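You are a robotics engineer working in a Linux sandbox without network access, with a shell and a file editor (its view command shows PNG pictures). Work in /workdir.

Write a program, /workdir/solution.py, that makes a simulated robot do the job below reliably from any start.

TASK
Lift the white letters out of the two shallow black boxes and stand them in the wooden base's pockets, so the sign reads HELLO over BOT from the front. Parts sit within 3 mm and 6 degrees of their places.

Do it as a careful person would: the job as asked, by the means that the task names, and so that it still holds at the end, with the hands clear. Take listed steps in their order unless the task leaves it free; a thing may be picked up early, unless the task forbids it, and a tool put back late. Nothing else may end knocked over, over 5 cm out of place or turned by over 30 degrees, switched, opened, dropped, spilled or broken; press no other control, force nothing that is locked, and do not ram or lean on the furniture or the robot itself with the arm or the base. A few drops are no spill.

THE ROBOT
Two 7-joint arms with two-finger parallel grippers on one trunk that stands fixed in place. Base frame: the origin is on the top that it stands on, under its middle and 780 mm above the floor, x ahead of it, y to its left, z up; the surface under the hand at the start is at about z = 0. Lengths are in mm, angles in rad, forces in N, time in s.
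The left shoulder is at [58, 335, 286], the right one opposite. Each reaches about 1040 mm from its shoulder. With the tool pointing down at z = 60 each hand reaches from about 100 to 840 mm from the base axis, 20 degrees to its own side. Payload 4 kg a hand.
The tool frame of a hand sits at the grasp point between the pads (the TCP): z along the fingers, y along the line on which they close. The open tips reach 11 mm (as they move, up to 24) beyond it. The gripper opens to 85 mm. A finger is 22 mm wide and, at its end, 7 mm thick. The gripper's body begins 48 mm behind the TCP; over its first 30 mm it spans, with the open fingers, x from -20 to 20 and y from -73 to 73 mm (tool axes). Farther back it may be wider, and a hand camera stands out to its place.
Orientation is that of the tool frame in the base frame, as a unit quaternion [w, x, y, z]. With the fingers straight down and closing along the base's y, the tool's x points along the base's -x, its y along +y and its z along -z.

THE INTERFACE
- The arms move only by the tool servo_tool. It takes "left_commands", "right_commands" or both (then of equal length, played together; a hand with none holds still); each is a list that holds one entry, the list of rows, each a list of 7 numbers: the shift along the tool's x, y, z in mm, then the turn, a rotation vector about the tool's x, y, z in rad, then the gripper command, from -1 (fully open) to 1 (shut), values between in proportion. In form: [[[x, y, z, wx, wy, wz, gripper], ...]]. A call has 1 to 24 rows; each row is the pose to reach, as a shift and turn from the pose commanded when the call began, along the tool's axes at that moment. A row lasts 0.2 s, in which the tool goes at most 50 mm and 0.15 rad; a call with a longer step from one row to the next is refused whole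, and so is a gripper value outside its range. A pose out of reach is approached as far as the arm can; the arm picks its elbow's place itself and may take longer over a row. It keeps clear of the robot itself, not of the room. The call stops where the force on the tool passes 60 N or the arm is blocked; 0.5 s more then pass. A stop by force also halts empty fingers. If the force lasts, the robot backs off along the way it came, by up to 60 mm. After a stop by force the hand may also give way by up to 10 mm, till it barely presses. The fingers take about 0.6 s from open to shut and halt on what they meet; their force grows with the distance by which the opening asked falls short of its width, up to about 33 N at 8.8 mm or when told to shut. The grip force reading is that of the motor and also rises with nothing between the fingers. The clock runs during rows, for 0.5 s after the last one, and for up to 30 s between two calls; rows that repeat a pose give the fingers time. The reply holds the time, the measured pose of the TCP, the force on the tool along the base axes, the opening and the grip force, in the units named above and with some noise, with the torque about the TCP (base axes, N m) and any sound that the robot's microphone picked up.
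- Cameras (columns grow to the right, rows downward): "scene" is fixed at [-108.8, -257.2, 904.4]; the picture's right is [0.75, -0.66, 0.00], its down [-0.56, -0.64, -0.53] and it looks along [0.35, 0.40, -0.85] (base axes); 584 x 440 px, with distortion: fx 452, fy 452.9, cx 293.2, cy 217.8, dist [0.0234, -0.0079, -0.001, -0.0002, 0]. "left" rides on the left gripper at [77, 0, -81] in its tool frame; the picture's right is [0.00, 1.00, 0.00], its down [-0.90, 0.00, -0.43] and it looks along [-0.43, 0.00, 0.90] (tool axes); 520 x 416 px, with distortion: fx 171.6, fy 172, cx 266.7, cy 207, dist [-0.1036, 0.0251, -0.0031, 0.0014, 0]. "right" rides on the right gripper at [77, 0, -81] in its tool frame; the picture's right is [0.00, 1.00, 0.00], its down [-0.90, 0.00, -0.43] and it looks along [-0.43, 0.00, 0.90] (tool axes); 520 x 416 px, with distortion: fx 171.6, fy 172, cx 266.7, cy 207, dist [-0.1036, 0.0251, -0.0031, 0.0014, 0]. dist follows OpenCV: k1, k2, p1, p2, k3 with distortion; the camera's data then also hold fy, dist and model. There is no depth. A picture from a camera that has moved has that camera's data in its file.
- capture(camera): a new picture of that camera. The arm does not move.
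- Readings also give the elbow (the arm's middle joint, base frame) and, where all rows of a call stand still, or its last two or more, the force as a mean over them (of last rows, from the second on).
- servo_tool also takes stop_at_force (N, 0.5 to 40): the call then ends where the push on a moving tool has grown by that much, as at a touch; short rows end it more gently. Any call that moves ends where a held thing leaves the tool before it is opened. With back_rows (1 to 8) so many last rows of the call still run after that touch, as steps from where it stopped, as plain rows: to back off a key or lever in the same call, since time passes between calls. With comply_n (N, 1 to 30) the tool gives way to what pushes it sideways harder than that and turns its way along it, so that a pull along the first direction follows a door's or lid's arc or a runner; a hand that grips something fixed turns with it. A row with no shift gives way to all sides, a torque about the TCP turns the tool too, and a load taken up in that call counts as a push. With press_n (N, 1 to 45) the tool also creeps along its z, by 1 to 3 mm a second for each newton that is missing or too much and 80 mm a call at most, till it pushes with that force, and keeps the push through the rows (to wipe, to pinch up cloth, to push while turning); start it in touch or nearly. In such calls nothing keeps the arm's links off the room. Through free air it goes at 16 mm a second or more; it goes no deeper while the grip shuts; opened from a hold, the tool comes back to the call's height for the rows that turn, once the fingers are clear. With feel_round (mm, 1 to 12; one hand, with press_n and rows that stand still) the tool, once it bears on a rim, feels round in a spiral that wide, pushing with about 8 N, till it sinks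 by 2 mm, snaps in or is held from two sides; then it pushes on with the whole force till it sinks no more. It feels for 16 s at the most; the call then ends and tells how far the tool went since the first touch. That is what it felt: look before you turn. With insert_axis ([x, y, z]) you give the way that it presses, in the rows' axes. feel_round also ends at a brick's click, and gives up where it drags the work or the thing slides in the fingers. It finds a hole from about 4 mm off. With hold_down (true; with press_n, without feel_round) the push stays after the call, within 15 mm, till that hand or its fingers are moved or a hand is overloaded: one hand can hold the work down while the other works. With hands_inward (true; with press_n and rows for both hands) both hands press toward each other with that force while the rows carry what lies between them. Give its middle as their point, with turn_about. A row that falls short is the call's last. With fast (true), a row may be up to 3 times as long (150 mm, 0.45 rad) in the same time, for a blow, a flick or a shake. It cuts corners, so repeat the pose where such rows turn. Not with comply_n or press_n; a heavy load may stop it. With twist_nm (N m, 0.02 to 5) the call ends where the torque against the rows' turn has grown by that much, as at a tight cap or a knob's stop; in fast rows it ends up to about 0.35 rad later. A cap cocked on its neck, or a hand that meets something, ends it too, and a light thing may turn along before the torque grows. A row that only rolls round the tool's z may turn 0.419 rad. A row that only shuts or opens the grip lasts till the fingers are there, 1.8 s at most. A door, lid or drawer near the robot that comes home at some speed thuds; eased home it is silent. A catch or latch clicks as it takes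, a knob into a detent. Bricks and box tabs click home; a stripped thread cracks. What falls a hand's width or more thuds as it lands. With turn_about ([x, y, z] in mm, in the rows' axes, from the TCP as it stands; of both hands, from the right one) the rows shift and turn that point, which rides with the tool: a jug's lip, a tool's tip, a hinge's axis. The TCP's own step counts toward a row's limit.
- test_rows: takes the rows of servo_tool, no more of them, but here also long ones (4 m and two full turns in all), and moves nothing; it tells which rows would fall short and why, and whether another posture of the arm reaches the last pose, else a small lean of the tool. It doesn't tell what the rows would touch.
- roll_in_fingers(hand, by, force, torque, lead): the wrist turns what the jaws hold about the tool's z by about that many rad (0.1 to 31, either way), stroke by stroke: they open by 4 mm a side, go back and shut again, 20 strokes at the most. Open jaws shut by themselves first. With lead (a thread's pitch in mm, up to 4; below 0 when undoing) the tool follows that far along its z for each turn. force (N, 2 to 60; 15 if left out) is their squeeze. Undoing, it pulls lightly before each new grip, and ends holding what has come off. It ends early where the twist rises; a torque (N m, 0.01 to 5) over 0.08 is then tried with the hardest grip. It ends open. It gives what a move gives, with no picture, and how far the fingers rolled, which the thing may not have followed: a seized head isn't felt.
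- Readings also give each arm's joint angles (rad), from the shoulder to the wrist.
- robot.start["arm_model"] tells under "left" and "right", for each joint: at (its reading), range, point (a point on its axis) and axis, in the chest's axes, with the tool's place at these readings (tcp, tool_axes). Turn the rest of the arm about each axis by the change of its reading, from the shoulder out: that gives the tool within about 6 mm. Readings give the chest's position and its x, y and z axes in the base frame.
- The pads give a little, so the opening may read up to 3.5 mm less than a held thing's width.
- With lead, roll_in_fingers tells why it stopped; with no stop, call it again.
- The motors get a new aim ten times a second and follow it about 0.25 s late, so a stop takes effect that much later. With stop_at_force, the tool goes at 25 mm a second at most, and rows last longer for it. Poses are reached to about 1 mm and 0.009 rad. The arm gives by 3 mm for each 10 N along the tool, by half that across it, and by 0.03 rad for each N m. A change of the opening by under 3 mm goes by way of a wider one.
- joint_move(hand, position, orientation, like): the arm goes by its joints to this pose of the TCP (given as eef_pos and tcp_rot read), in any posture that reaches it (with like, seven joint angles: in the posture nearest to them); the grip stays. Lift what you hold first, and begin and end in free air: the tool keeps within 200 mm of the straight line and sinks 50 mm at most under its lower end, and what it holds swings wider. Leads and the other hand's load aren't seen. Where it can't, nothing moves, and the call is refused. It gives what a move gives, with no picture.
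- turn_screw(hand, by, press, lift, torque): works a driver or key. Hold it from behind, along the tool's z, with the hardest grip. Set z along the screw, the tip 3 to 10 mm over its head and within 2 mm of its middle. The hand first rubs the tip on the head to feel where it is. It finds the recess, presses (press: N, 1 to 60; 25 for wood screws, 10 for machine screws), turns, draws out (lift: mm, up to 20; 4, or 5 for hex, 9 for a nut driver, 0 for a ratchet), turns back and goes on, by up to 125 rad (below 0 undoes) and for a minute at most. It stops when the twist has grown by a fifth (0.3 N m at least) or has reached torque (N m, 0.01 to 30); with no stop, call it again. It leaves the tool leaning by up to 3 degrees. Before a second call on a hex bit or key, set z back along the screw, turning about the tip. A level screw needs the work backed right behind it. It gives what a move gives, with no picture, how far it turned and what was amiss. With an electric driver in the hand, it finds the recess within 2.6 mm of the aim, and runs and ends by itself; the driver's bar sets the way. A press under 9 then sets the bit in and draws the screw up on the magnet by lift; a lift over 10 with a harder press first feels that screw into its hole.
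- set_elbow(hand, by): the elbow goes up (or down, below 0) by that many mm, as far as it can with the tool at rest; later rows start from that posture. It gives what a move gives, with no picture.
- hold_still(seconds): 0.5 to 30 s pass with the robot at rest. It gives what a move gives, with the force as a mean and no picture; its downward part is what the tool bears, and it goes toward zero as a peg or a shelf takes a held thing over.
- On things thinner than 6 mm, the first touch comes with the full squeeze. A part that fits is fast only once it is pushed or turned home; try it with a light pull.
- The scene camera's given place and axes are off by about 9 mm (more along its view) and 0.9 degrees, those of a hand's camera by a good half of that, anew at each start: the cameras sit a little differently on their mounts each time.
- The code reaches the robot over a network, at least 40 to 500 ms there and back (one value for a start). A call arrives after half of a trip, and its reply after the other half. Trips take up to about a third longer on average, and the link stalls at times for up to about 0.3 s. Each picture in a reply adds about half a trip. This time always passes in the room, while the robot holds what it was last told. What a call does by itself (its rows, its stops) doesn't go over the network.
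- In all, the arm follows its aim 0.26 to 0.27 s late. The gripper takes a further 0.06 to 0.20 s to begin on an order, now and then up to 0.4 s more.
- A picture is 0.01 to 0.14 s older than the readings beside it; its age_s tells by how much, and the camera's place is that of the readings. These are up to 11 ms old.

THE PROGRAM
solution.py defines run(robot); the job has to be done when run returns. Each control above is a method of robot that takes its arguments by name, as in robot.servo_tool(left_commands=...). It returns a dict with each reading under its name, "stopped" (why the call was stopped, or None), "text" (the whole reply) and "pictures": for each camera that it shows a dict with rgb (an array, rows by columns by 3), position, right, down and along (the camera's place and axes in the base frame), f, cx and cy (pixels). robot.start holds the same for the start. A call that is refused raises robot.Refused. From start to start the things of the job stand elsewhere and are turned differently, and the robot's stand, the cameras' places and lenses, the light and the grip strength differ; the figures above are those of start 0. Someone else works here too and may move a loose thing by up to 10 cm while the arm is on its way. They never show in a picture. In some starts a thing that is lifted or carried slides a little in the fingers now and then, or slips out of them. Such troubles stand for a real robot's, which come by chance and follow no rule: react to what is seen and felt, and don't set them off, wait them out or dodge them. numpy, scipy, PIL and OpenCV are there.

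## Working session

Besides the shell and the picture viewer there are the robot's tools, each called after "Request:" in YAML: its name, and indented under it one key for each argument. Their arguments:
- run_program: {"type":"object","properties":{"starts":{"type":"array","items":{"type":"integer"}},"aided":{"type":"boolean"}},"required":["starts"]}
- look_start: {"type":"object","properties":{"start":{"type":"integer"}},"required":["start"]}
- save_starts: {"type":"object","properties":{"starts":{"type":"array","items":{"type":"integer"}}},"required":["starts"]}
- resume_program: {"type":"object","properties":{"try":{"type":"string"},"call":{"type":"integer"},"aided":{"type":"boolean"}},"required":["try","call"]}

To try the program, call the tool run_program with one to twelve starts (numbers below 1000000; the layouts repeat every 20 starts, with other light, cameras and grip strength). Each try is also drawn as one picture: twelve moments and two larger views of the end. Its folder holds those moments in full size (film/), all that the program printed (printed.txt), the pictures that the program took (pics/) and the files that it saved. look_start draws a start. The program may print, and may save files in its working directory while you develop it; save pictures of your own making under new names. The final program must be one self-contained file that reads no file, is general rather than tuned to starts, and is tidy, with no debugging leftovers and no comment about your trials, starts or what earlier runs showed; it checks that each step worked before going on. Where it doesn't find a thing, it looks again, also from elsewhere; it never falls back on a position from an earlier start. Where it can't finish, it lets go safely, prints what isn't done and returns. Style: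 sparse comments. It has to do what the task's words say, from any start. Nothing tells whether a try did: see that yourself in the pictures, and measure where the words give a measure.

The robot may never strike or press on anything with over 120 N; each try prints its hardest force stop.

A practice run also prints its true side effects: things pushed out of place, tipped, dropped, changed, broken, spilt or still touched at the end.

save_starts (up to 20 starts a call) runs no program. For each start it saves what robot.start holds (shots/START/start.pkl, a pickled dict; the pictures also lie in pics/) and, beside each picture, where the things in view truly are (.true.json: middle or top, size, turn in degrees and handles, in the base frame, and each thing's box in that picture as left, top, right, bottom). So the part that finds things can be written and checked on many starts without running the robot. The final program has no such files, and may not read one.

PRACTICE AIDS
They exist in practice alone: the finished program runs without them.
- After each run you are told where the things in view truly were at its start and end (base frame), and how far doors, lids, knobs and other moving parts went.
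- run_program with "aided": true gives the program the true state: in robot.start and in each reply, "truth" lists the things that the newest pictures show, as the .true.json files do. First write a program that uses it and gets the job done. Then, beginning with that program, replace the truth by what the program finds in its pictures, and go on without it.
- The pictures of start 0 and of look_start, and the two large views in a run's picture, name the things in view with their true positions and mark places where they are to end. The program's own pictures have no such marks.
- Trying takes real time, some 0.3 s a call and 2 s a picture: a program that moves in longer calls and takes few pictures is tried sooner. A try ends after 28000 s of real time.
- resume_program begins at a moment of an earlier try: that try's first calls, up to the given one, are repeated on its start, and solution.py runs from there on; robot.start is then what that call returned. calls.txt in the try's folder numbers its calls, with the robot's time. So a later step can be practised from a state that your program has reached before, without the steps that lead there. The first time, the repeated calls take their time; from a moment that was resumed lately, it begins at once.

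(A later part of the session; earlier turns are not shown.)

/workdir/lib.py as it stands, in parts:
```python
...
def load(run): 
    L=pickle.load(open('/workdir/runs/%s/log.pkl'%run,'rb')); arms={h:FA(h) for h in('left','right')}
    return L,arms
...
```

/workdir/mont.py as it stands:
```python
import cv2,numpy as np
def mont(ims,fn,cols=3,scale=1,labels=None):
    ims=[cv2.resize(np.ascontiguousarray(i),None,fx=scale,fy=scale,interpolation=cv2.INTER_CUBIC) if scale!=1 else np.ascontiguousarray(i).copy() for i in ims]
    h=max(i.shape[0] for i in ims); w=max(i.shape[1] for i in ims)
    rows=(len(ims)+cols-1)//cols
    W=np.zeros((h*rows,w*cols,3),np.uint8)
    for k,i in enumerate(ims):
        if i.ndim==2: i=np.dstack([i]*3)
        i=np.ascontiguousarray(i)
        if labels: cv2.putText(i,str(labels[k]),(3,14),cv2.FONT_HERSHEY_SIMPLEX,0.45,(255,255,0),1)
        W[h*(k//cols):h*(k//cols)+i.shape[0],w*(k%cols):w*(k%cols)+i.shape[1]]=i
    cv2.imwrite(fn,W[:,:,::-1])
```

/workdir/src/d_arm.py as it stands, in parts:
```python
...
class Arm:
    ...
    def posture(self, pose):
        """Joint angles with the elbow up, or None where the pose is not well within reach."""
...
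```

```bash
cd /workdir && cat src/c_vision.py src/c_search.py
```

```text
# ---------------------------------------------------------------- pictures

FOCAL, CENTRE, SIZE = 215.0, np.array([325.0, 265.0]), (650, 400)
DIRECTIONS = 8
CAMERA_IN_TOOL = np.array([77.0, 0.0, -81.0])

# How far a fit may shift (mm) and turn (degrees) a thing, along and about x, y and z.
FIXED_HEIGHT = (15, 15, 0.01, 0.01, 0.01, 10)
RESTING = (10, 10, 1.0, 0.6, 0.6, 10)
FREE = (10, 10, 10, 10, 10, 10)
IN_FINGERS = (8, 0.7, 12, 1.0, 8, 1.0)


def sample(image, spots):
    flat = np.float32(spots).reshape(-1, spots.shape[-2], 2)
    return cv2.remap(image, flat, None, cv2.INTER_LINEAR).reshape(spots.shape[:-1] + image.shape[2:])


class View:
    """A hand camera's picture, undistorted, with its gradients of brightness and of wood colour."""

    def __init__(self, arm, picture):
        self.arm, self.tool, self.opening = arm, arm.pose, arm.width
        u, _, v = np.linalg.svd(np.array([picture["right"], picture["down"], picture["along"]], float).T)
        self.nominal = frame(u @ v, picture["position"])
        lens = np.array([[picture["f"], 0, picture["cx"]], [0, picture["fy"], picture["cy"]], [0, 0, 1]])
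        pinhole = np.array([[FOCAL, 0, CENTRE[0]], [0, FOCAL, CENTRE[1]], [0, 0, 1]])
        maps = cv2.initUndistortRectifyMap(lens, np.array(picture["dist"]), None, pinhole, SIZE, cv2.CV_32FC1)
        rgb = cv2.remap(np.float32(picture["rgb"]), *maps, cv2.INTER_CUBIC, borderMode=cv2.BORDER_REPLICATE)
        rgb = cv2.GaussianBlur(rgb, (0, 0), 0.8).clip(0)
        self.grey = rgb.mean(axis=2)
        cast = np.median((rgb[:260, :, 0] + 5) / (rgb[:260, :, 2] + 5)).clip(0.8, 1.25)
        self.wood = rgb[..., 0] - cast * rgb[..., 2]
        self.white = rgb.min(axis=2) / np.percentile(rgb.min(axis=2), 99.7)
        self.gradient = np.dstack([cv2.Scharr(channel, cv2.CV_32F, dx, 1 - dx) / 32
                                   for channel in (self.grey, np.float32(0.7) * self.wood) for dx in (1, 0)])
        self._gaps = None

    @property
    def pose(self):
        return self.nominal @ frame(rot(self.arm.mount[3:]), self.arm.mount[:3])

    def project(self, points):
        local = apply(inverse(self.pose), points)
        return FOCAL * local[..., :2] / np.maximum(local[..., 2:], 1) + CENTRE

    def slopes(self, points):
        """Derivative of the pixel by the point, [n, 2, 3]."""
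        pose = self.pose
        local = apply(inverse(pose), points)
        depth = np.maximum(local[:, 2], 1)[:, None, None]
        return FOCAL / depth * (pose[:3, :2].T - local[:, :2, None] / depth * pose[:3, 2])

    def shows(self, points):
        """Which points lie in the picture and not behind the hand."""
        pixels = self.project(points)
        shown = np.all((pixels > 8) & (pixels < np.subtract(SIZE, 8)), axis=-1)
        shown &= (points - self.pose[:3, 3]) @ self.pose[:3, 2] > 20
        eye = apply(inverse(self.tool), self.pose[:3, 3])
        rays = apply(inverse(self.tool), points) - eye
        for plane in (12, -12):
            passing = eye + rays * np.minimum((eye[0] - plane) / np.maximum(-rays[..., :1], 1e-3), 1)
            beside = np.abs(passing[..., 1]) > self.opening / 2 + 1.5
            shown &= ~((passing[..., 0] < 13) & (passing[..., 2] < 27) & (beside | (passing[..., 2] < -38)))
        return shown

    @property
    def gaps(self):
        """For each direction, every pixel's distance to the nearest edge of that direction."""
        if self._gaps is None:
            g = self.gradient
            g = np.where((np.hypot(g[..., 0], g[..., 1]) > np.hypot(g[..., 2], g[..., 3]))[..., None],
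                         g[..., :2], g[..., 2:])
            scaled = np.int16(g * (4000 / (self.grey + 40))[..., None])
            edges = cv2.Canny(scaled[..., 0].copy(), scaled[..., 1].copy(), 70, 130, L2gradient=True) > 0
            angle = np.arctan2(g[..., 1], g[..., 0])
            self._gaps = np.array([
                cv2.distanceTransform(np.uint8(~edges | (np.abs(np.sin(angle - k * np.pi / DIRECTIONS)) > 0.37)),
                                      cv2.DIST_L2, 5) for k in range(DIRECTIONS)]).clip(0, 50)
        return self._gaps


def expected_edges(shape, pose, view, others=()):
    """The shape's edge samples in this view: points, pixels, unit normals, pixel slopes and lengths in pixels."""
    eye = view.pose[:3, 3]
    index = shape.facing(apply(inverse(pose), eye))
    points = apply(pose, shape.points[index])
    shown = view.shows(points)
    for other in others:
        near = np.flatnonzero(shown & (np.linalg.norm(points - other.place, axis=1) < other.shape.radius + 90))
        if len(near):
            into = inverse(other.pose)
            shown[near] = ~other.shape.hides(apply(into, points[near]), apply(into, eye))
    index, points = index[shown], points[shown]
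    slopes = view.slopes(points)
    spans = np.einsum("nij,nj->ni", slopes, shape.spans[index] @ pose[:3, :3].T)
    normals = unit(spans[:, ::-1] * [1, -1])
    outward = np.einsum("nij,nj->ni", slopes, shape.second[index] @ pose[:3, :3].T)
    normals *= np.where((normals * outward).sum(axis=1) < 0, -1, 1)[:, None]
    return points, view.project(points), normals, slopes, np.linalg.norm(spans, axis=1)


def matched_edges(thing, view, reach, others):
    """Per edge sample: point, pixel shift per mm, offset of the edge found, its clarity (0 to 1) and length."""
    points, pixels, normals, slopes, lengths = expected_edges(thing.shape, thing.pose, view, others)
    if not len(points):
        return points, points, lengths, lengths, lengths
    steps = np.arange(-reach - 1, reach + 1.01, 0.5)
    spots = pixels[:, None] + normals[:, None] * steps[:, None]
    gradient = sample(view.gradient, spots).reshape(*spots.shape[:2], 2, 2)
    across = np.einsum("nsci,ni->nsc", gradient, normals)
    along = np.einsum("nsci,ni->nsc", gradient, normals[:, ::-1] * [1, -1])
    if thing.shape.tone is None:
        across, along = np.linalg.norm(across, axis=2), np.linalg.norm(along, axis=2)
    else:
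        across, along = -across @ thing.shape.tone, np.abs(along @ thing.shape.tone)
    strength = np.maximum(across - 1.2 * along, 0) / (sample(view.grey, spots) + 40)
    before, middle, after = across[:, :-2], across[:, 1:-1], across[:, 2:]
    clarity = ((middle >= before) & (middle > after)) * (strength ** 2 / (strength ** 2 + 0.02 ** 2))[:, 1:-1]
    offsets = steps[1:-1] + 0.25 * (before - after) / np.minimum(before - 2 * middle + after, -1e-6)
    best = np.arange(len(points)), np.argmax(clarity * (1 + np.sqrt(strength[:, 1:-1]))
                                             / (1 + (steps[1:-1] / reach) ** 2), axis=1)
    return points, np.einsum("ni,nij->nj", normals, slopes), offsets[best].clip(-99, 99), clarity[best], lengths


def robust_solve(rows, offsets, weights, tolerance, spread, so_far):
    step = np.zeros(len(spread))
    for _ in range(4):
        trust = weights / (1 + ((offsets - rows @ step) / tolerance) ** 2)
        step = np.linalg.solve(rows.T @ (rows * trust[:, None]) + np.diag(spread ** -2.0),
                               rows.T @ (trust * offsets) - so_far / spread ** 2)
    return step


def in_radians(spread):
    return np.r_[spread[:3], np.radians(spread[3:])]


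def nudged(pose, twist, axes=np.eye(3)):
    return frame(rot(axes @ twist[3:]) @ pose[:3, :3], pose[:3, 3] + axes @ twist[:3])


def rate(thing, views, others=()):
    """Sets the thing's match (the share of its edges that show) and score (edge length found less missing)."""
    found = total = 0.0
    for view in views:
        _, _, offsets, clarity, lengths = matched_edges(thing, view, 2, others)
        found += (lengths * clarity / (1 + (offsets / 1.2) ** 4)).sum()
        total += lengths.sum()
    thing.seen, thing.match, thing.score = total, found / (total + 1), found - 0.45 * total
    return thing


def refine(thing, views, spread, others=(), reaches=(4, 3, 2, 2), axes=np.eye(3)):
    """A copy of the thing, moved so that its edges lie on those in the views."""
    thing, so_far = Thing(thing.shape, thing.pose, thing.kind), np.zeros(6)
    for reach in reaches:
        points, shifts, offsets, clarity, lengths = map(
            np.concatenate, zip(*[matched_edges(thing, view, reach, others) for view in views]))
        rows = np.c_[shifts @ axes, np.cross(points - thing.place, shifts) @ axes]
        step = robust_solve(rows, offsets, clarity * lengths / 4, reach / 3, in_radians(spread), so_far)
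        thing.pose, so_far = nudged(thing.pose, step, axes), so_far + step
    return rate(thing, views, others)


def calibrate(base, views):
    """Fits the base's pose together with how each hand camera sits on its mount."""
    arms = list(dict.fromkeys(view.arm for view in views))
    spread = np.concatenate([in_radians(FIXED_HEIGHT)] + [in_radians((5, 5, 10, 0.6, 0.6, 0.6))] * len(arms))
    for reach in (14, 12, 9, 6, 4, 3, 2, 2):
        parts = []
        for view in views:
            points, shifts, offsets, clarity, lengths = matched_edges(base, view, reach, ())
            axes, eye, first = view.pose[:3, :3], view.pose[:3, 3], 6 + 6 * arms.index(view.arm)
            rows = np.zeros((len(points), len(spread)))
            rows[:, :6] = np.c_[shifts, np.cross(points - base.place, shifts)]
            rows[:, first:first + 6] = -np.c_[shifts @ axes, np.cross(points - eye, shifts) @ axes]
            parts.append((rows, offsets, clarity * lengths / 4))
        step = robust_solve(*map(np.concatenate, zip(*parts)), reach / 3, spread,
                            np.concatenate([np.zeros(6)] + [arm.mount for arm in arms]))
        base.pose = nudged(base.pose, step[:6])
        for arm, change in zip(arms, step[6:].reshape(-1, 6)):
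            arm.mount = arm.mount + change
    return rate(base, views)


def grid(radius, step, height=0.0):
    across = np.arange(-(radius // step), radius // step + 1) * step
    up = np.arange(-(height // step), height // step + 1) * step
    shifts = np.array(list(itertools.product(across, across, up)), float)
    return shifts[np.hypot(shifts[:, 0], shifts[:, 1]) <= radius]


def sweep(shape, poses, shifts, views, blur, keep, differ=(8, 17)):
    """Tries every pose at every shift; gives the best few that differ from each other."""
    scores = np.zeros((len(poses), len(shifts)))
    for view in views:
        nearness = (1 / (1 + (view.gaps / np.float32(blur)) ** 2) - np.float32(0.45)).ravel()
        for row, pose in zip(scores, poses):
            _, pixels, normals, slopes, lengths = (part[::2] for part in expected_edges(shape, pose, view))
            spots = np.int32(np.float32(slopes) @ np.float32(shifts.T) + np.float32(pixels[..., None] + 0.5))
            direction = np.int32(np.round(np.arctan2(normals[:, 1], normals[:, 0]) * DIRECTIONS / np.pi)) % DIRECTIONS
            row += np.float32(lengths) @ nearness[(direction[:, None] * SIZE[1] + spots[:, 1].clip(0, SIZE[1] - 1))
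                                                  * SIZE[0] + spots[:, 0].clip(0, SIZE[0] - 1)]
    best = []
    for i in np.argsort(-scores.max(axis=1))[:12 * keep]:
        pose = shifted(poses[i], shifts[scores[i].argmax()])
        if len(best) < keep and all(np.any(np.greater(apart(pose, other), differ)) for other in best):
            best.append(pose)
    return best


# ---------------------------------------------------------------- finding things

def from_above(views, shade, centre, radius, z, step):
    """Level grid points round the centre, and their shade in each view (nan where it doesn't show them)."""
    across = np.arange(-radius, radius + 1, step)
    points = np.dstack([*np.meshgrid(centre[0] + across, centre[1] + across), np.full((len(across),) * 2, z)])
    return points, np.array([np.where(view.shows(points), sample(np.float32(shade(view)), view.project(points)), np.nan)
                             for view in views])


def peaks(points, values, least, gap, count):
    points, values, found = points.reshape(-1, 3), values.ravel().copy(), []
    while len(found) < count and values.max() > least:
        found.append(points[values.argmax()])
        values[np.linalg.norm(points - found[-1], axis=1) < gap] = -np.inf
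    return found


def best_fit(shape, starts, views, spread, others=(), kind=None, reaches=(4, 3, 2, 2)):
    return max((refine(Thing(shape, pose, kind), views, spread, others, reaches) for pose in starts),
               key=lambda thing: thing.score)


def find_base(views):
    points, shades = from_above(views, lambda view: view.wood > 0.28 * view.grey + 15, (350, 0), 450, 50, 5)
    share = cv2.blur(np.nan_to_num(shades).max(axis=0), (61, 25)[::-1])
    fits = []
    for spot in peaks(points, share, 0.2, 120, 3):
        poses = [frame(rz(yaw), (*spot[:2], 0)) for yaw in range(0, 360, 3)]
        starts = sweep(BASE, poses, grid(70, 5), views, 5, 4)
        fits.append(best_fit(BASE, starts, views, FIXED_HEIGHT, reaches=(12, 9, 6, 4, 3)))
    return max(fits, key=lambda thing: thing.match, default=None)


def box_spots(views, base):
    """The middles of the two black patches with white in them that lie nearest the base's ends."""
    black = from_above(views, lambda view: view.grey < 0.6 * np.median(view.grey[:260]), base.place, 560, 60, 5)[1]
    points, white = from_above(views, lambda view: view.white > 0.7, base.place, 560, 60, 5)
    black, white = (cv2.blur(np.nan_to_num(shades).transpose(1, 2, 0), (33, 33)) for shades in (black, white))
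    share = (black + np.minimum(white, 0.35) - 3 * np.maximum(0.06 - white, 0)).reshape(*points.shape[:2], -1)
    near = (np.linalg.norm(points[..., :2] - base.place[:2], axis=2) < 450) & (base.distance(points) > 70)
    return peaks(points, share.max(axis=2) * near, 0.45, 260, 2)


def find_box(views, spot):
    for radius in (80, 24):
        poses = [frame(rz(yaw), (*spot[:2], 0)) for yaw in range(0, 180, 3)]
        starts = sweep(BOX, poses, grid(radius, 4), views, 3, 5)
        box = best_fit(BOX, starts + [pose @ frame(rz(90)) for pose in starts], views, FIXED_HEIGHT,
                       reaches=(6, 4, 3, 2))
        spot = box.place
    return box


def white_spots(views, centre, radius, heights, known):
    """Places, brightest first, that look white in all views and belong to no known letter."""
    points, values = [], []
    for z in heights:
        level, shades = from_above(views, lambda view: view.white.clip(0, 0.8) / 0.8, centre, radius, z, 3)
        enough = np.isfinite(shades).sum(axis=0) >= min(2, len(views))
        white = np.nan_to_num(shades, nan=1).min(axis=0) * enough
        for letter in known:
            white[letter.distance(level) < 7] = 0
        points.append(level)
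        values.append(cv2.blur(white, (5, 5)) * (np.linalg.norm(level[..., :2] - centre[:2], axis=2) < radius))
    return np.array(points), np.array(values)


def fit_upright(kind, spot, views, others):
    shape = LETTERS[kind]
    poses = [shape.resting(rz(yaw), spot) for yaw in range(0, 180 if kind in "HOT" else 360, 6)]
    return best_fit(shape, sweep(shape, poses, grid(27, 3), views, 2, 3), views, RESTING, others, kind)


def fit_in_hand(letter, view, others):
    """Fits a held letter, which may have slid down or turned between the pads."""
    axes = view.tool[:3, :3]
    round_rim = letter.kind == "O" and abs(letter.pose[:3, 1] @ axes[:, 1]) > 0.9
    spread = IN_FINGERS[:4] + (0.5 if round_rim else 8, 1.0)
    down = -axes[2] * [1, 0, 1]
    shifts = np.array([down * sink + np.cross(down, [0, aside, 0]) for sink in np.arange(-3, 40, 1.5)
                       for aside in np.arange(-12, 13, 1.5)]) @ axes.T
    poses = [nudged(letter.pose, np.radians([0, 0, 0, 0, pitch, 0]), axes)
             for pitch in ([0] if round_rim else range(-24, 25, 2))]
    starts = [letter.pose] + [shifted(letter.pose, -UP * sink) for sink in range(4, 30, 4)]
    starts += sweep(letter.shape, poses, shifts, [view], 1.5, 8, differ=(3, 4))

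    def merit(fit):
        moved = fit.place - letter.place
        return (fit.score / 500 - 0.004 * (np.linalg.norm(moved[:2]) + apart(fit.pose, letter.pose)[1])
                - 0.001 * abs(moved[2]) - 0.01 * max(moved[2] - 2, 0))

    return max((refine(Thing(letter.shape, pose, letter.kind), [view], spread, others, (3, 2, 2), axes)
                for pose in starts), key=merit)
```

```bash
cd /workdir && cat src/d_arm.py dev_aided.py lib.py
```

```text
# ---------------------------------------------------------------- arms

OPEN, SHUT = 85.0, 0.0
TOOL_DOWN = np.diag([-1.0, 1.0, -1.0])


def pointing_down(camera_side, lean=0.0):
    """Tool rotation with its camera toward the given heading; a lean above 0 raises the camera."""
    return rz(camera_side + 180) @ TOOL_DOWN @ ry(lean)


class Arm:
    def __init__(self, robot, name):
        self.robot, self.name = robot, name
        self.side = 1 if name == "left" else -1
        self.mount = np.zeros(6)
        self.opening = OPEN
        self.parked = False
        self._read_model(robot.start)
        self._note(robot.start)
        self.aim = self.pose

    def _read_model(self, start):
        model = start["arm_model"][self.name]
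        chest = frame(np.array(start["chest axes"]).T, start["chest position"])
        pose, points, axes = chest, [], []
        for point, axis, at in zip(np.array(model["point"]), unit(np.array(model["axis"])), model["at"]):
            points.append(apply(pose, point))
            axes.append(pose[:3, :3] @ axis)
            back = rot(-at * axis)
            pose = pose @ frame(back, point - back @ point)
        upright = pose @ frame(np.array(model["tool_axes"]).T, model["tcp"])
        self.shoulder = np.array([*points[0][:2], points[1][2]])
        self.lengths = np.diff([points[1][2], points[3][2], points[5][2], upright[2, 3]])
        self.signs = np.sign(np.array(axes)[:, 1] + np.array(axes)[:, 2])
        self.upright = upright[:3, :3]
        self.limits = np.array(model["range"])

    def _note(self, reply):
        w, x, y, z = reply[self.name + "_tcp_rot"]
        self.pose = frame(Rotation.from_quat([x, y, z, w]).as_matrix(), reply[self.name + "_eef_pos"])
        self.joints = np.array(reply[self.name + "_joint angles"])
        self.width = reply[self.name + "_gripper_width"]
        self.force = np.array(reply[self.name + "_contact_force"])
        self.stopped = reply["stopped"]

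    def posture(self, pose):
        """Joint angles with the elbow up, or None where the pose is not well within reach."""
        upper, fore, hand = self.lengths
        wrist = pose[:3, 3] - hand * pose[:3, 2] - self.shoulder
        cosine = (wrist @ wrist - upper ** 2 - fore ** 2) / (2 * upper * fore)
        if not np.cos(self.limits[3, 1] - 0.045) < cosine < np.cos(0.4):
            return None
        elbow = np.arccos(cosine)
        swing = np.arctan2(wrist[1], wrist[0])
        lift = np.arctan2(np.hypot(*wrist[:2]), wrist[2]) - np.arctan2(fore * np.sin(elbow), upper + fore * cosine)
        m = (rot(UP * swing) @ rot([0, lift + elbow, 0])).T @ pose[:3, :3] @ self.upright.T
        joints = self.signs * [swing, lift, 0, elbow, np.arctan2(m[1, 2], m[0, 2]),
                               np.arccos(np.clip(m[2, 2], -1, 1)), np.arctan2(m[2, 1], -m[2, 0])]
        free = np.all(np.abs(joints[[0, 1, 4, 5, 6]]) < self.limits[[0, 1, 4, 5, 6], 1] - 0.12)
        return joints if free and joints[5] > 0.25 and abs(joints[4]) < 1.5 else None

    def play(self, poses, opening=None, **options):
        """Runs through the poses, one a row. False where the call was stopped."""
        if opening is not None:
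            self.opening = opening
        grip = float(np.clip(1 - 2 * self.opening / OPEN, -1, 1))
        for first in range(0, len(poses), 20):
            part = poses[first:first + 20]
            steps = [inverse(self.aim) @ pose for pose in part]
            rows = [[*map(float, step[:3, 3]), *map(float, turn_of(step[:3, :3])), grip] for step in steps]
            self._note(self.robot.servo_tool(**{self.name + "_commands": [rows]}, **options))
            distance, angle = apart(self.pose, part[-1])
            if self.stopped or distance > 8 or angle > 3:
                self.aim = self.pose
                return False
            self.aim = part[-1]
        return True

    def line(self, start, goal, step=40.0):
        """Poses along a straight line; the tool turns the way that keeps the last joint within its range."""
        yaws = [self._unwound_yaw(pose) for pose in (start, goal)]
        leans = [rz(-yaw) @ pose[:3, :3] for yaw, pose in zip(yaws, (start, goal))]
        lean = turn_of(leans[0].T @ leans[1])
        shift = goal[:3, 3] - start[:3, 3]
        turn = np.radians(abs(yaws[1] - yaws[0])) + np.linalg.norm(lean)
        count = max(1, int(np.ceil(1.25 * max(np.linalg.norm(shift) / step, turn / 0.14))))
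        speed = np.minimum(1, np.minimum(np.arange(count) + 0.5, np.arange(count)[::-1] + 0.5) / (0.18 * count))
        return [frame(rz(yaws[0] + t * (yaws[1] - yaws[0])) @ leans[0] @ rot(t * lean), start[:3, 3] + t * shift)
                for t in np.cumsum(speed) / speed.sum()]

    def _unwound_yaw(self, pose):
        yaw = heading(pose[:3, 1])
        if pose is self.aim:
            joints = self.joints * self.signs
            near = np.degrees(joints[0] + joints[2] + joints[4] * np.cos(joints[1] + joints[3]) - joints[6]) - 90
        else:
            joints = self.posture(pose)
            if joints is None:
                near = heading(pose[:3, 3] - self.shoulder) - 90
            else:
                joints = joints * self.signs
                near = np.degrees(joints[0] + joints[4] * np.cos(joints[1] + joints[3]) - joints[6]) - 90
        return near + (yaw - near + 180) % 360 - 180

    def move(self, *goals, step=40.0, **options):
        poses = []
        for goal in goals:
            poses += self.line(poses[-1] if poses else self.aim, goal, step)
        return self.play(poses + poses[-1:], **options)

    def swing(self, goal):
        """Goes to the pose by the joints, into the posture with the elbow up."""
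        like = self.posture(goal)
        if like is None:
            return False
        x, y, z, w = Rotation.from_matrix(goal[:3, :3]).as_quat()
        try:
            self._note(self.robot.joint_move(hand=self.name, position=goal[:3, 3].tolist(),
                                             orientation=[float(v) for v in (w, x, y, z)], like=like.tolist()))
        except self.robot.Refused:
            return False
        arrived = not self.stopped and apart(self.pose, goal)[0] < 4
        self.aim = goal if arrived else self.pose
        return arrived

    def straighten(self, tolerance=0.45):
        like = self.posture(self.aim)
        if like is not None and np.abs(like - self.joints).max() > tolerance:
            self.swing(self.aim)

    def grip(self, opening):
        return self.play([self.aim] * 3, opening)

    def picture(self):
        return self.robot.capture(camera=self.name)["pictures"][self.name]

    def beside_shoulder(self, swing, radius, z, camera_side):
        offset = rz(self.side * swing) @ [radius, 0, 0]
        return at_height(frame(pointing_down(self.side * camera_side), self.shoulder + offset), z)


import pickle
np.set_printoptions(precision=2,suppress=True,linewidth=200)
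WIDTH=dict(H=56,E=50,L=47,O=61,B=55,T=56)
GRIPS=dict(H=(-17,17),E=(-6,-13,4),L=(-14,),O=(0,),B=(-2,-14,10),T=(0,-12,12))
SLOTS=[(k,-137+68.5*i,40.5,78) for i,k in enumerate('HELLO')]+[(k,-68.5+68.5*i,-42.7,23.5) for i,k in enumerate('BOT')]
def hand_points(w):
    tip=11+np.sqrt(57.15**2-(37.6-(OPEN-w)/2)**2)-43
    outline=[(w/2,tip,11),(w/2+7.5,tip,11),(w/2+8,tip-18,11),(w/2+14,tip-30,13),(w/2+31,tip-50,14),(71,-76,20),(45,-100,30)]
    pts=[]
    for a,b in zip(outline,outline[1:]):
        for t in np.linspace(0,1,4):
            y,z,x=np.array(a)*(1-t)+np.array(b)*t
            pts+=[(x*i,y*j,z) for i in(-1,-.5,0,.5,1) for j in(-1,1)]
    pts+=[(x,y,-48) for x in(-20,20) for y in (-40,-20,0,20,40)]
    pts+=[(r*np.cos(a),r*np.sin(a),z) for r,z in((40,-78),(42,-110),(50,-145),(50,-200)) for a in np.arange(12)*np.pi/6]
    pts+=[CAMERA_IN_TOOL+np.array(c)*22 for c in itertools.product((-1,0,1),repeat=3)]
    return np.array(pts)
def clearance(P,cols):
    best=99.
    for pose,hx,hy,top in cols:
        q=apply(inverse(pose),P); d=np.c_[np.abs(q[:,0])-hx,np.abs(q[:,1])-hy,P[:,2]-top]
        best=min(best,(np.linalg.norm(np.maximum(d,0),axis=1)+np.minimum(d.max(1),0)).min())
    return best
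def columns(k,pose):
    if k=='L': return [(pose@frame(position=(-14.4,0,0)),9,17,pose[2,3]+30),(pose,23.5,17,pose[2,3]-16)]
    return [(pose,WIDTH[k]/2,17,pose[2,3]+30)]
def run(robot):
    LOG=[]; last={'t':robot.start['truth']}
    arms={h:Arm(robot,h) for h in('left','right')}
    def snap(a,tag,**kw):
        r=robot.capture(camera=a.name); last['t']=r['truth']
        LOG.append(dict(tag=tag,hand=a.name,pic=r['pictures'][a.name],truth=r['truth'],pose=a.pose,width=a.width,**kw))
    def letters():
        return [(t['name'][-1].upper(),frame(rz(t['yaw']),t['centre']),t['tilt']) for t in last['t'] if t['size'][1]==34]
    def rep(a,tag): print(tag,a.name,a.pose[:3,3],'err',a.pose[:3,3]-a.aim[:3,3],a.joints,a.posture(a.aim) is not None and round(np.abs(a.posture(a.aim)-a.joints).max(),2),a.width,a.force,a.stopped)
    def nudge(a,goal,step=10,**o):
        d=goal@inverse(a.pose)
        return a.move(frame(d[:3,:3]@a.aim[:3,:3],a.aim[:3,3]+goal[:3,3]-a.pose[:3,3]),step=step,**o)
    orig=robot.servo_tool
    class Rb:
        Refused=robot.Refused
        def __getattr__(s,n): return getattr(robot,n)
        def servo_tool(s,**k):
            r=orig(**k)
            extra=[l for l in r['text'].split('\n') if not l.startswith(('left_','right_','chest','time','truth')) and 'joints allow' not in l and 'as much as was asked' not in l]
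            if extra: print('  TEXT',[e[:300] for e in extra],[k for k in r if 'sound' in k])
            return r
    for a in arms.values(): a.robot=Rb()
    def park(a):
        if a.parked: return
        a.move(at_height(a.aim,max(a.aim[2,3],230)),a.beside_shoulder(0,200,320,0),a.beside_shoulder(55,180,340,10),a.beside_shoulder(100,200,340,100),opening=OPEN); a.parked=True; rep(a,'park')
    def use(a):
        for b in arms.values():
            if b is not a: park(b)
        if a.parked:
            a.move(a.beside_shoulder(55,180,340,10),a.beside_shoulder(0,200,320,0)); a.parked=False; rep(a,'unpark')
    try:
        for a in arms.values(): a.move(at_height(a.aim,380))
        for a in arms.values():
            ok=a.swing(frame(pointing_down(0),[260,a.side*230,340])); rep(a,'high %s'%ok); snap(a,'high')
        b=[t for t in last['t'] if t['name']=='stepped sign base'][0]; base=frame(rz(b['yaw']),[b['centre'][0],b['centre'][1]-.9,0])
        def look(a,target,side,dist,z,lean,tag):
            R=pointing_down(side,lean); cam=np.array([*target[:2],z])+rz(side)@[dist,0,0]
            P=frame(R,cam-R@CAMERA_IN_TOOL)
            if a.posture(P) is None: print('no view',tag,side); return
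            a.move(P); rep(a,tag); snap(a,tag); a.straighten()
        for a in (arms['right'],arms['left']):
            use(a)
            c=np.mean([p[:3,3] for k,p,_ in letters() if (p[1,3]-base[1,3])*a.side>0],0)
            az=heading(c-a.shoulder)
            for d in (80,0,-80): look(a,c,az+a.side*d,110,262,-10,'box')
            for side in (0,-90,-150): look(a,base[:3,3],a.side*side,50,262,0,'base')
        todo=letters(); placed=[]; depth=8.
        slots=list(range(8))
        while slots:
            row=[s for s in slots if s<5] or slots
            cands=[]
            for s in row:
                kind,sx,sy,sz=SLOTS[s]; goal=base@frame(position=(sx,sy,sz-depth+30))
                for i,(k,pose,_) in enumerate(todo):
                    if k!=kind: continue
                    for a in arms.values():
                        for flip,(gi,gx),lean,half in itertools.product((0,180),enumerate(GRIPS[k]),range(-24,41,4),(0,180) if k in 'HOT' else (0,)):
                            G=frame(pointing_down(flip,lean),(gx,0,26 if s<5 else 29))
                            pick,put=pose@G,goal@frame(rz(half))@G
                            cost=abs(lean)*(1 if lean>0 else 1.5)+2*gi+(12 if a.side*(pose[1,3]-base[1,3])<0 else 0)+(8 if a.parked else 0)+.02*abs(put[1,3]-pick[1,3])
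                            cands.append((cost,s,i,a,pick,put,lean,gx))
            cands.sort(key=lambda c:c[0]); best=None
            fixed=[(base@frame(position=(0,41,0)),180,36,78),(base,180,77,24)]+[c for k,p in placed for c in columns(k,p)]
            for cost,s,i,a,pick,put,lean,gx in cands:
                if best and cost>best[0]: break
                qs=[a.posture(P) for P in (pick,at_height(pick,208),put,at_height(put,208))]
                if any(q is None for q in qs): continue
                cols=fixed+[c for j,(k,p,_) in enumerate(todo) if j!=i for c in columns(k,p)]
                c1=clearance(apply(pick,hand_points(48)),cols); c2=clearance(apply(put,hand_points(41)),cols)
                q=apply(inverse(base),np.r_[apply(pick,hand_points(48)),apply(put,hand_points(48))]); c3=(138+.36*q[:,2]-q[:,1]).min()
                cost+=3*max(0,10-c1)+max(0,10-c2)+max(0,25-c3)+8*max(0,max(abs(q[6]) for q in qs)-1.6)+(500 if min(c1,c2,c3)<.5 else 0)
                if not best or cost<best[0]: best=(cost,s,i,a,pick,put,lean,gx,c1,c2,c3)
            cost,s,i,a,pick,put,lean,gx,*cl=best; k,pose,_=todo[i]
            print('== slot',s,k,a.name,'lean',lean,'gx',gx,'cost',round(cost),np.array(cl))
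            use(a)
            a.move(at_height(a.aim,208),at_height(pick,208),opening=48); rep(a,'above'); a.straighten()
            a.move(at_height(pick,135)); snap(a,'hover',kind=k,letter=pose)
            now=min((l for l in letters() if l[0]==k),key=lambda l:apart(l[1],pose)[0])
            if apart(now[1],pose)[0]>2: print('moved',now[1][:3,3]-pose[:3,3]); todo[i]=now; continue
            nudge(a,shifted(pick,UP*14),stop_at_force=6); ok=nudge(a,pick,stop_at_force=6); print('pick err',a.pose[:3,3]-pick[:3,3]); rep(a,'down'); snap(a,'around',kind=k,letter=pose)
            now=min((l for l in letters() if l[0]==k),key=lambda l:apart(l[1],pose)[0])
            if apart(now[1],pose)[0]>2: print('moved late',now[1][:3,3]-pose[:3,3]); todo[i]=now; a.move(at_height(pick,208)); continue
            a.grip(SHUT); rep(a,'shut'); snap(a,'shut',kind=k)
            ok=a.move(at_height(pick,208),step=30); rep(a,'lift')
            if ok: ok=a.move(at_height(put,208),step=30); rep(a,'carry')
            if ok: a.straighten(); ok=a.move(shifted(put,UP*20),step=30)
            snap(a,'held',kind=k)
            now=min((l for l in letters() if l[0]==k),key=lambda l:apart(l[1],a.pose)[0])
            exp=a.pose@inverse(pick)@pose
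            print('held',now[1][:3,3]-exp[:3,3],now[2],a.width)
            slots.remove(s); todo.pop(i)
            if not ok or a.width<25:
                print('LOST',[t for t in last['t'] if t['size'][1]==34]); a.move(at_height(a.aim,220),opening=OPEN); snap(a,'lost')
                for side in (0,-90,90): look(a,a.pose[:3,3],a.side*side,60,300,-10,'lost')
                print('LOST',[t for t in last['t'] if 34 in t['size']]); continue
            d=now[1][:3,3]-exp[:3,3]
            put=shifted(put,-d)
            nudge(a,shifted(put,UP*11)); nudge(a,shifted(put,-UP*4),stop_at_force=6,step=3); rep(a,'seat'); print('   vs plan',a.pose[:3,3]-put[:3,3])
            if a.pose[2,3]-put[2,3]>4:
                a.play([a.aim]*3,press_n=10,feel_round=4,insert_axis=(a.aim[:3,:3].T@-UP).tolist()); a.aim=a.pose; rep(a,'felt'); print('   vs plan',a.pose[:3,3]-put[:3,3])
            snap(a,'seat',kind=k)
            a.grip(41); rep(a,'open'); a.move(shifted(a.aim,UP*45),step=15); rep(a,'up'); snap(a,'placed',kind=k)
            now=min((l for l in letters() if l[0]==k),key=lambda l:apart(l[1],put)[0])
            print('placed',k,apply(inverse(base),now[1][:3,3]),heading(now[1][:3,0]),now[2]); placed.append(now[:2])
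        for a in arms.values():
            if not a.parked:
                a.move(at_height(a.aim,230),opening=OPEN)
                for side in (-90,-150): look(a,base[:3,3],a.side*side,100,290,0,'end')
            park(a)
    finally:
        pickle.dump(LOG,open('log.pkl','wb'))
import pickle,time,glob
import numpy as np
exec(''.join(open('/workdir/src/'+f).read() for f in ('a_head.py','b_models.py','c_vision.py','c_search.py','d_arm.py')))
from mont import mont
np.set_printoptions(precision=2,suppress=True,linewidth=200)
RUNS=['005_start7']+['007_start%d'%s for s in (101,113,114,119,110,117)]
class FA:
    def __init__(s,n): s.name=n; s.mount=np.zeros(6)
def load(run): 
    L=pickle.load(open('/workdir/runs/%s/log.pkl'%run,'rb')); arms={h:FA(h) for h in('left','right')}
    return L,arms
def mkview(l,arms):
    a=arms[l['hand']]; a.pose=l['pose']; a.width=l['width']; return View(a,l['pic'])
def tletters(l): return [Thing(LETTERS[t['name'][-1].upper()],frame(rz(t['yaw']),t['centre']),t['name'][-1].upper()) for t in l['truth'] if t['size'][1]==34 and t['name'][-1] in 'helobt']
def tbase(L):
    b=[t for l in L[:8] for t in l['truth'] if t['name']=='stepped sign base'][0]
    return Thing(BASE,frame(rz(b['yaw']),[*b['centre'][:2],0]))
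def draw(view,things,others=(),z=2,crop=None):
    im=cv2.resize(np.uint8((view.grey/255)**.7*255),None,fx=z,fy=z,interpolation=cv2.INTER_CUBIC); im=np.dstack([im]*3)
    for t in things:
        o=[x for x in others if x is not t and np.linalg.norm(x.place-t.place)>12]
        _,px,n,_,_=expected_edges(t.shape,t.pose,view,o); _,_,off,cl,_=matched_edges(t,view,2,o)
        for p,e,c in zip(px,off,cl):
            cv2.circle(im,tuple(np.int32(((p+.5)*z-.5)*8)),6,(0,255,0) if c>.5 and abs(e)<1 else (255,0,0),-1,cv2.LINE_AA,3)
    if crop is not None:
        c=np.int32(view.project(crop[0])*z); r=crop[1]*z; im=cv2.copyMakeBorder(im,r,r,r,r,cv2.BORDER_CONSTANT); c=c.clip(0,[650*z,400*z]); im=im[c[1]:c[1]+2*r,c[0]:c[0]+2*r]
    return im
```

```bash
cd /workdir && cat t7.py t8.py t9.py | head -150; ls runs shots v | head -100; nproc; python -c "
import pickle
s=pickle.load(open('shots/3/start.pkl','rb')); print(s.keys())"; ls shots/3 shots/3/pics; cat shots/3/pics/*scene.true.json | head -80
```

```text
from lib import *
M=pickle.load(open('mounts.pkl','rb')); ims=[];lab=[];E=[]
for run in RUNS:
    L,arms=load(run)
    if 1:
      V=[mkview(l,arms) for l in L if l['tag']=='high']; b=Thing(BASE,M[run][1])
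      for s in box_spots(V,b):
        box=find_box(V,s); tb=min((t for l in L for t in l['truth'] if t['name']=='shallow letter box'),key=lambda t:np.linalg.norm(t['centre'][:2]-s[:2]))
        print('  box',s[:2]-tb['centre'][:2],box.place[:2]-tb['centre'][:2],round((heading(box.pose[:3,0])-tb['yaw']+90)%180-90,1),round(box.match,2))
    for h in arms: arms[h].mount=M[run][0][h]
    out=[]
    for l in L:
        if l['tag'] not in('shut','held','seat'): continue
        raw=[t for t in l['truth'] if t['size'][1]==34 and t['name'][-1]==l['kind'].lower()]
        r=min(raw,key=lambda t:np.linalg.norm(t['centre']-l['pose'][:3,3])); t=Thing(LETTERS[l['kind']],frame(rz(r['yaw']),r['centre']+np.array([-.3,.55,0])),l['kind'])
        if l['tag']=='shut': G=inverse(l['pose'])@t.pose; G[1,3]=0; g0=inverse(l['pose'])@t.pose; G[:3,:3]=rot(np.cross(G[:3,1],[0,np.sign(G[1,1]),0]))@G[:3,:3]
        v=mkview(l,arms); e=Thing(t.shape,l['pose']@G,t.kind); base=Thing(BASE,M[run][1])
        f=fit_in_hand(e,v,[base]); err=(f.place-t.place)@l['pose'][:3,:3]; tilt=np.degrees(np.arccos(f.pose[2,2])); slid=(t.place-e.place)@l['pose'][:3,:3]
        E.append(np.r_[err,tilt-r['tilt'],f.match])
        if np.abs(err).max()>1.7 or abs(tilt-r['tilt'])>2.5 or np.abs(slid).max()>4 or f.match<.5:
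            print(run[-3:],l['tag'],t.kind,'slid',slid,r['tilt'],'err',err,round(tilt,1),'m%.2f'%f.match,round(f.seen))
            if np.abs(err).max()>1.7 or f.match<.5: ims.append(draw(v,[f],[base],z=2,crop=(f.place,80))); lab.append(run[-3:]+l['tag']+t.kind)
E=np.array(E); print(len(E),np.median(E,0),np.percentile(np.abs(E),90,axis=0),E[:,4].min())
mont(ims[:20],'v/a.png',cols=5,labels=lab)
from lib import *
M=pickle.load(open('mounts.pkl','rb')); D=[]
for run in RUNS:
    L,arms=load(run)
    for h in arms: arms[h].mount=M[run][0][h]
    for l in L:
        if l['tag'] not in('shut','held','seat') or l['width']<25: continue
        raw=[t for t in l['truth'] if t['size'][1]==34 and t['name'][-1]==l['kind'].lower()]
        r=min(raw,key=lambda t:np.linalg.norm(t['centre']-l['pose'][:3,3])); t=Thing(LETTERS[l['kind']],frame(rz(r['yaw']),r['centre']+np.array([-.3,.55,0])),l['kind'])
        if l['tag']=='shut': G=inverse(l['pose'])@t.pose; G[1,3]=0; G[:3,:3]=rot(np.cross(G[:3,1],[0,np.sign(G[1,1]),0]))@G[:3,:3]
        if r['tilt']<=1 and l['tag']!='seat': D.append((mkview(l,arms),t,Thing(BASE,M[run][1]),l['tag']))
P0={k:s.points.copy() for k,s in LETTERS.items()}
for iy,io in ((0,0),(.15,0),(.15,.3),(.3,0),(0,.3),(0,.6),(.15,.6)):
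    for k,s in LETTERS.items():
        n=s.first+s.second; n[:,::2]/=np.maximum(1,np.abs(n[:,::2]).max(1))[:,None]; s.points=P0[k]-n*[io,iy,io]*(s.profile(P0[k]+3*(s.first-s.second)*[1,0,1])>-2)[:,None]
    E=[]
    for v,t,base,tag in D:
        ax=v.tool[:3,:3]; sp=(8,.7,12,1,1.5 if t.kind=='O' else 8,1); f=refine(t,[v],sp,[base],axes=ax,reaches=(3,2,2))
        E.append(np.r_[(f.place-t.place)@ax,np.degrees(turn_of(f.pose[:3,:3]@t.pose[:3,:3].T)@ax)[1],f.match,tag=='held'])
    E=np.array(E); print(iy,io,E.mean(0)[:5],E.std(0)[:4],'held',E[E[:,5]>0].mean(0)[:4],E[E[:,5]>0].std(0)[:4])
from lib import *
M=pickle.load(open('mounts.pkl','rb')); S={}; off=np.array([-.3,.55,0]); seat={}
def add(k,v): S.setdefault(k,[]).append(v)
for run in RUNS:
    L,arms=load(run); base=Thing(BASE,M[run][1])
    for h in arms: arms[h].mount=M[run][0][h]
    boxes=[Thing(BOX,frame(rz(t['yaw']),[*t['centre'][:2],0])) for t in {tuple(t['centre']):t for l in L for t in l['truth'] if t['name']=='shallow letter box'}.values()]
    for l in L:
        if l['tag'] not in('hover','around','placed','held'): continue
        v=mkview(l,arms); T=tletters(l); tilts=[x['tilt'] for x in l['truth'] if x['size'][1]==34 and x['name'][-1] in 'helobt']
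        for t in T: t.pose=shifted(t.pose,off)
        t=min((x for x in T if x.kind==l['kind']),key=lambda x:np.linalg.norm(x.place-l['pose'][:3,3])); o=[x for x in T if x is not t]+boxes+[base]
        if l['tag']=='held':
            f=refine(base,[v],FIXED_HEIGHT,T,reaches=(3,2,2)); add('base',np.r_[f.place[:2]-base.place[:2],heading(f.pose[:3,0])-heading(base.pose[:3,0]),f.match,f.seen])
            f=refine(Thing(BASE,shifted(base.pose,[20,-25,0])),[v],FIXED_HEIGHT,T,reaches=(3,2,2)); add('base wrong',[f.match]); continue
        if tilts[T.index(t)]>0 and l['tag']=='placed':
            g=Thing(t.shape,at_height(t.pose,100 if t.place[2]>80 else 46),t.kind); f=refine(g,[v],(3,1.5,4,2,5,2),o); print('tilted',run,t.kind,f.place-g.place,apart(f.pose,g.pose),f.match,rate(g,[v],o).match); continue
        f=refine(t,[v],RESTING if l['tag']!='placed' else (3,1.5,4,2,.5 if t.kind=='O' else 5,2),o); add(l['tag'],np.r_[(f.place-t.place)@v.tool[:3,:3],apart(f.pose,t.pose)[1],f.match,f.seen])
        if l['tag']=='placed':
            f=refine(t,[v],FIXED_HEIGHT,o); q=apply(inverse(base.pose),f.place); seat.setdefault((t.kind,int(round(q[0]/69)),int(q[1]>0)),[]).append(q[:2])
        if l['tag']=='hover':
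            if apart(l['letter'],t.pose)[0]>4: print('moved',refine(Thing(t.shape,l['letter'],t.kind),[v],RESTING,o).match)
            for d in ([12,0,0],[0,12,0],[-25,0,0]):
                f=refine(Thing(t.shape,t.pose@frame(position=d),t.kind),[v],RESTING,o); add('wrong%s'%d,[f.match,apart(f.pose,t.pose)[0]])
            for x in T:
                if x is not t and np.linalg.norm(x.place-t.place)<130:
                    f=refine(x,[v],RESTING,[y for y in T if y is not x]+boxes)
                    if f.seen>120: add('neigh',[f.match,apart(f.pose,x.pose)[0]])
    for h in ('right','left'):
        ls=[l for l in L if l['tag']=='box' and l['hand']==h]; V=[mkview(l,arms) for l in ls]
        T=[t for t in tletters(ls[-1]) if np.linalg.norm(t.place[:2]-V[0].tool[:2,3])<170]
        for t in T:
            if t.kind in 'EHBO':
                o=[x for x in T if x is not t]+boxes; a=refine(t,V,FREE,o); b=refine(Thing(t.shape,t.pose@frame(rx(180) if t.kind!='O' else ry(90))),V,FREE,o)
                def sq(x): return sum(((m:=matched_edges(x,v,2,o))[4]*m[3]*np.exp(-m[2]**2/.5)).sum()-.3*m[4].sum() for v in V)
                add('flip'+t.kind,[a.score-b.score,sq(a)-sq(b),apart(a.pose,t.pose)[1]])
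    ls=[l for l in L if l['tag']=='end']
    if ls:
        V=[mkview(l,arms) for l in ls]; T=tletters(ls[-1])
        for t,x in zip(T,[x for x in ls[-1]['truth'] if x['size'][1]==34]):
            if t.place[2] in (100,46):
                t.pose=shifted(t.pose,off); f=refine(t,V,FREE,[y for y in T if y is not t]+[base]); add('end',np.r_[f.place-t.place,apart(f.pose,t.pose)[1],f.match,f.seen])
for k,v in S.items(): v=np.array(v); print(k,len(v),'min',v.min(0),'med',np.median(v,0),'max',v.max(0))
for k in sorted(seat,key=lambda k:(k[2],k[1])): print(k,np.median(seat[k],0),np.std(seat[k],0))
runs:
002_start1
003_start17
004_start10
005_start7
006_start7
007_start101
007_start110
007_start113
007_start114
007_start117
007_start119

shots:
0
1
10
11
12
13
14
15
16
17
18
19
2
3
4
5
6
7
8
9

v:
a.png
b.png
sc0.png
sc12.png
sc18.png
sc6.png
2
dict_keys(['stopped', 'text', 'time_s', 'left_eef_pos', 'left_tcp_rot', 'left_contact_force', 'left_torque', 'left_gripper_width', 'left_grasp_force', 'left_joint angles', 'left_elbow', 'right_eef_pos', 'right_tcp_rot', 'right_contact_force', 'right_torque', 'right_gripper_width', 'right_grasp_force', 'right_joint angles', 'right_elbow', 'chest position', 'chest axes', 'pictures', 'arm_model'])
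shots/3:
pics
start.pkl

shots/3/pics:
000_left.json
000_left.png
000_left.true.json
000_right.json
000_right.png
000_right.true.json
000_scene.json
000_scene.png
000_scene.true.json
{"time_s": 0.0, "things": [{"name": "letter h", "centre": [306.0, -326.0, 66.0], "size": [57.0, 34.0, 60.0], "yaw": -157.0, "tilt": 0, "foot_top_z": [36.0, 96.0], "box": [441, 248, 473, 285]}, {"name": "letter e", "centre": [243.0, 437.0, 66.0], "size": [50.0, 34.0, 60.0], "yaw": 119.0, "tilt": 0, "foot_top_z": [36.0, 96.0], "box": [71, 159, 106, 189]}, {"name": "letter l", "centre": [257.0, -214.0, 66.0], "size": [47.0, 34.0, 60.0], "yaw": -116.0, "tilt": 0, "foot_top_z": [36.0, 96.0], "box": [376, 253, 407, 289]}, {"name": "letter l", "centre": [356.0, 401.0, 66.0], "size": [47.0, 34.0, 60.0], "yaw": 30.0, "tilt": 0, "foot_top_z": [36.0, 96.0], "box": [117, 127, 142, 152]}, {"name": "letter o", "centre": [284.0, 361.0, 66.0], "size": [61.0, 34.0, 60.0], "yaw": -58.0, "tilt": 0, "foot_top_z": [36.0, 96.0], "box": [114, 154, 147, 183]}, {"name": "letter b", "centre": [222.0, -293.0, 66.0], "size": [55.0, 34.0, 60.0], "yaw": -113.0, "tilt": 0, "foot_top_z": [36.0, 96.0], "box": [408, 282, 446, 319]}, {"name": "letter o", "centre": [332.0, -248.0, 66.0], "size": [61.0, 34.0, 60.0], "yaw": -26.0, "tilt": 0, "foot_top_z": [36.0, 96.0], "box": [403, 224, 438, 259]}, {"name": "letter t", "centre": [323.0, 480.0, 66.0], "size": [56.0, 34.0, 60.0], "yaw": 175.0, "tilt": 0, "foot_top_z": [36.0, 96.0], "box": [69, 116, 103, 150]}, {"name": "stepped sign base", "centre": [315.0, 80.0, 39.0], "size": [360.0, 154.0, 78.0], "yaw": -90.0, "tilt": 0, "foot_top_z": [0.0, 78.0], "box": [171, 137, 358, 269]}, {"name": "shallow letter box", "centre": [276.0, -270.0, 33.0], "size": [190.0, 185.0, 66.0], "yaw": -114.0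, "tilt": 0, "foot_top_z": [0.0, 66.0], "box": [353, 209, 492, 345]}, {"name": "sign leaflet", "centre": [550.0, 285.0, 133.0], "size": [420.0, 193.0, 265.0], "yaw": -90.0, "tilt": 0, "foot_top_z": [0.0, 265.0], "box": [112, -6, 316, 155]}, {"name": "letter m", "centre": [561.0, 12.0, 30.0], "size": [63.0, 40.0, 60.0], "yaw": -98.0, "tilt": 0, "foot_top_z": [0.0, 60.0], "box": [313, 98, 348, 137]}, {"name": "letter a", "centre": [640.0, -264.0, 72.0], "size": [64.0, 40.0, 60.0], "yaw": -11.0, "tilt": 0, "foot_top_z": [42.0, 102.0], "box": [452, 100, 480, 122]}, {"name": "letter r", "centre": [641.0, -204.0, 72.0], "size": [57.0, 40.0, 60.0], "yaw": -101.0, "tilt": 0, "foot_top_z": [42.0, 102.0], "box": [424, 87, 455, 115]}, {"name": "letter w", "centre": [659.0, -334.0, 72.0], "size": [76.0, 40.0, 60.0], "yaw": -101.0, "tilt": 0, "foot_top_z": [42.0, 102.0], "box": [480, 95, 498, 124]}, {"name": "capital letter s", "centre": [692.0, -218.0, 72.0], "size": [53.0, 40.0, 60.0], "yaw": -105.0, "tilt": 0, "foot_top_z": [42.0, 102.0], "box": [437, 72, 466, 106]}]}
```

View /workdir/start0/pics/000_scene.png

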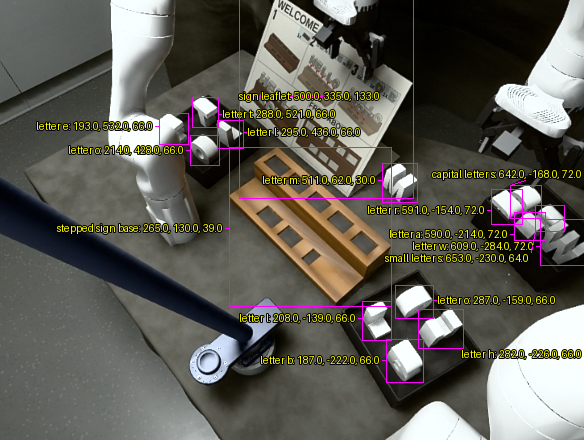

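```bash
cd /workdir && ls runs/007_start101 runs/007_start101/film | head -50; cat mont.py; python -c "
from lib import *
s=pickle.load(open('shots/3/start.pkl','rb'))
class R: start=s
a=Arm(R,'left'); print(a.lengths,a.limits,a.shoulder,a.signs)
t=time.time()
for i in range(1000): a.posture(a.pose)
print(time.time()-t)
"
```

```text
runs/007_start101:
calls.txt
film
film.png
log.pkl
pics
printed.txt
solution.py

runs/007_start101/film:
00_0s.png
01_33s.png
02_58s.png
03_77s.png
04_101s.png
05_133s.png
06_167s.png
07_212s.png
08_267s.png
09_315s.png
10_392s.png
11_467s.png
import cv2,numpy as np
def mont(ims,fn,cols=3,scale=1,labels=None):
    ims=[cv2.resize(np.ascontiguousarray(i),None,fx=scale,fy=scale,interpolation=cv2.INTER_CUBIC) if scale!=1 else np.ascontiguousarray(i).copy() for i in ims]
    h=max(i.shape[0] for i in ims); w=max(i.shape[1] for i in ims)
    rows=(len(ims)+cols-1)//cols
    W=np.zeros((h*rows,w*cols,3),np.uint8)
    for k,i in enumerate(ims):
        if i.ndim==2: i=np.dstack([i]*3)
        i=np.ascontiguousarray(i)
        if labels: cv2.putText(i,str(labels[k]),(3,14),cv2.FONT_HERSHEY_SIMPLEX,0.45,(255,255,0),1)
        W[h*(k//cols):h*(k//cols)+i.shape[0],w*(k%cols):w*(k%cols)+i.shape[1]]=i
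    cv2.imwrite(fn,W[:,:,::-1])
[420.82 314.32 309.5 ] [[-3.05  3.05]
 [-2.2   2.2 ]
 [-3.05  3.05]
 [ 0.03  2.53]
 [-3.05  3.05]
 [-2.04  2.04]
 [-3.05  3.05]] [ 59.97 330.19 285.7 ] [-1.  1.  1.  1.  1.  1.  1.]
0.1702134609222412
```

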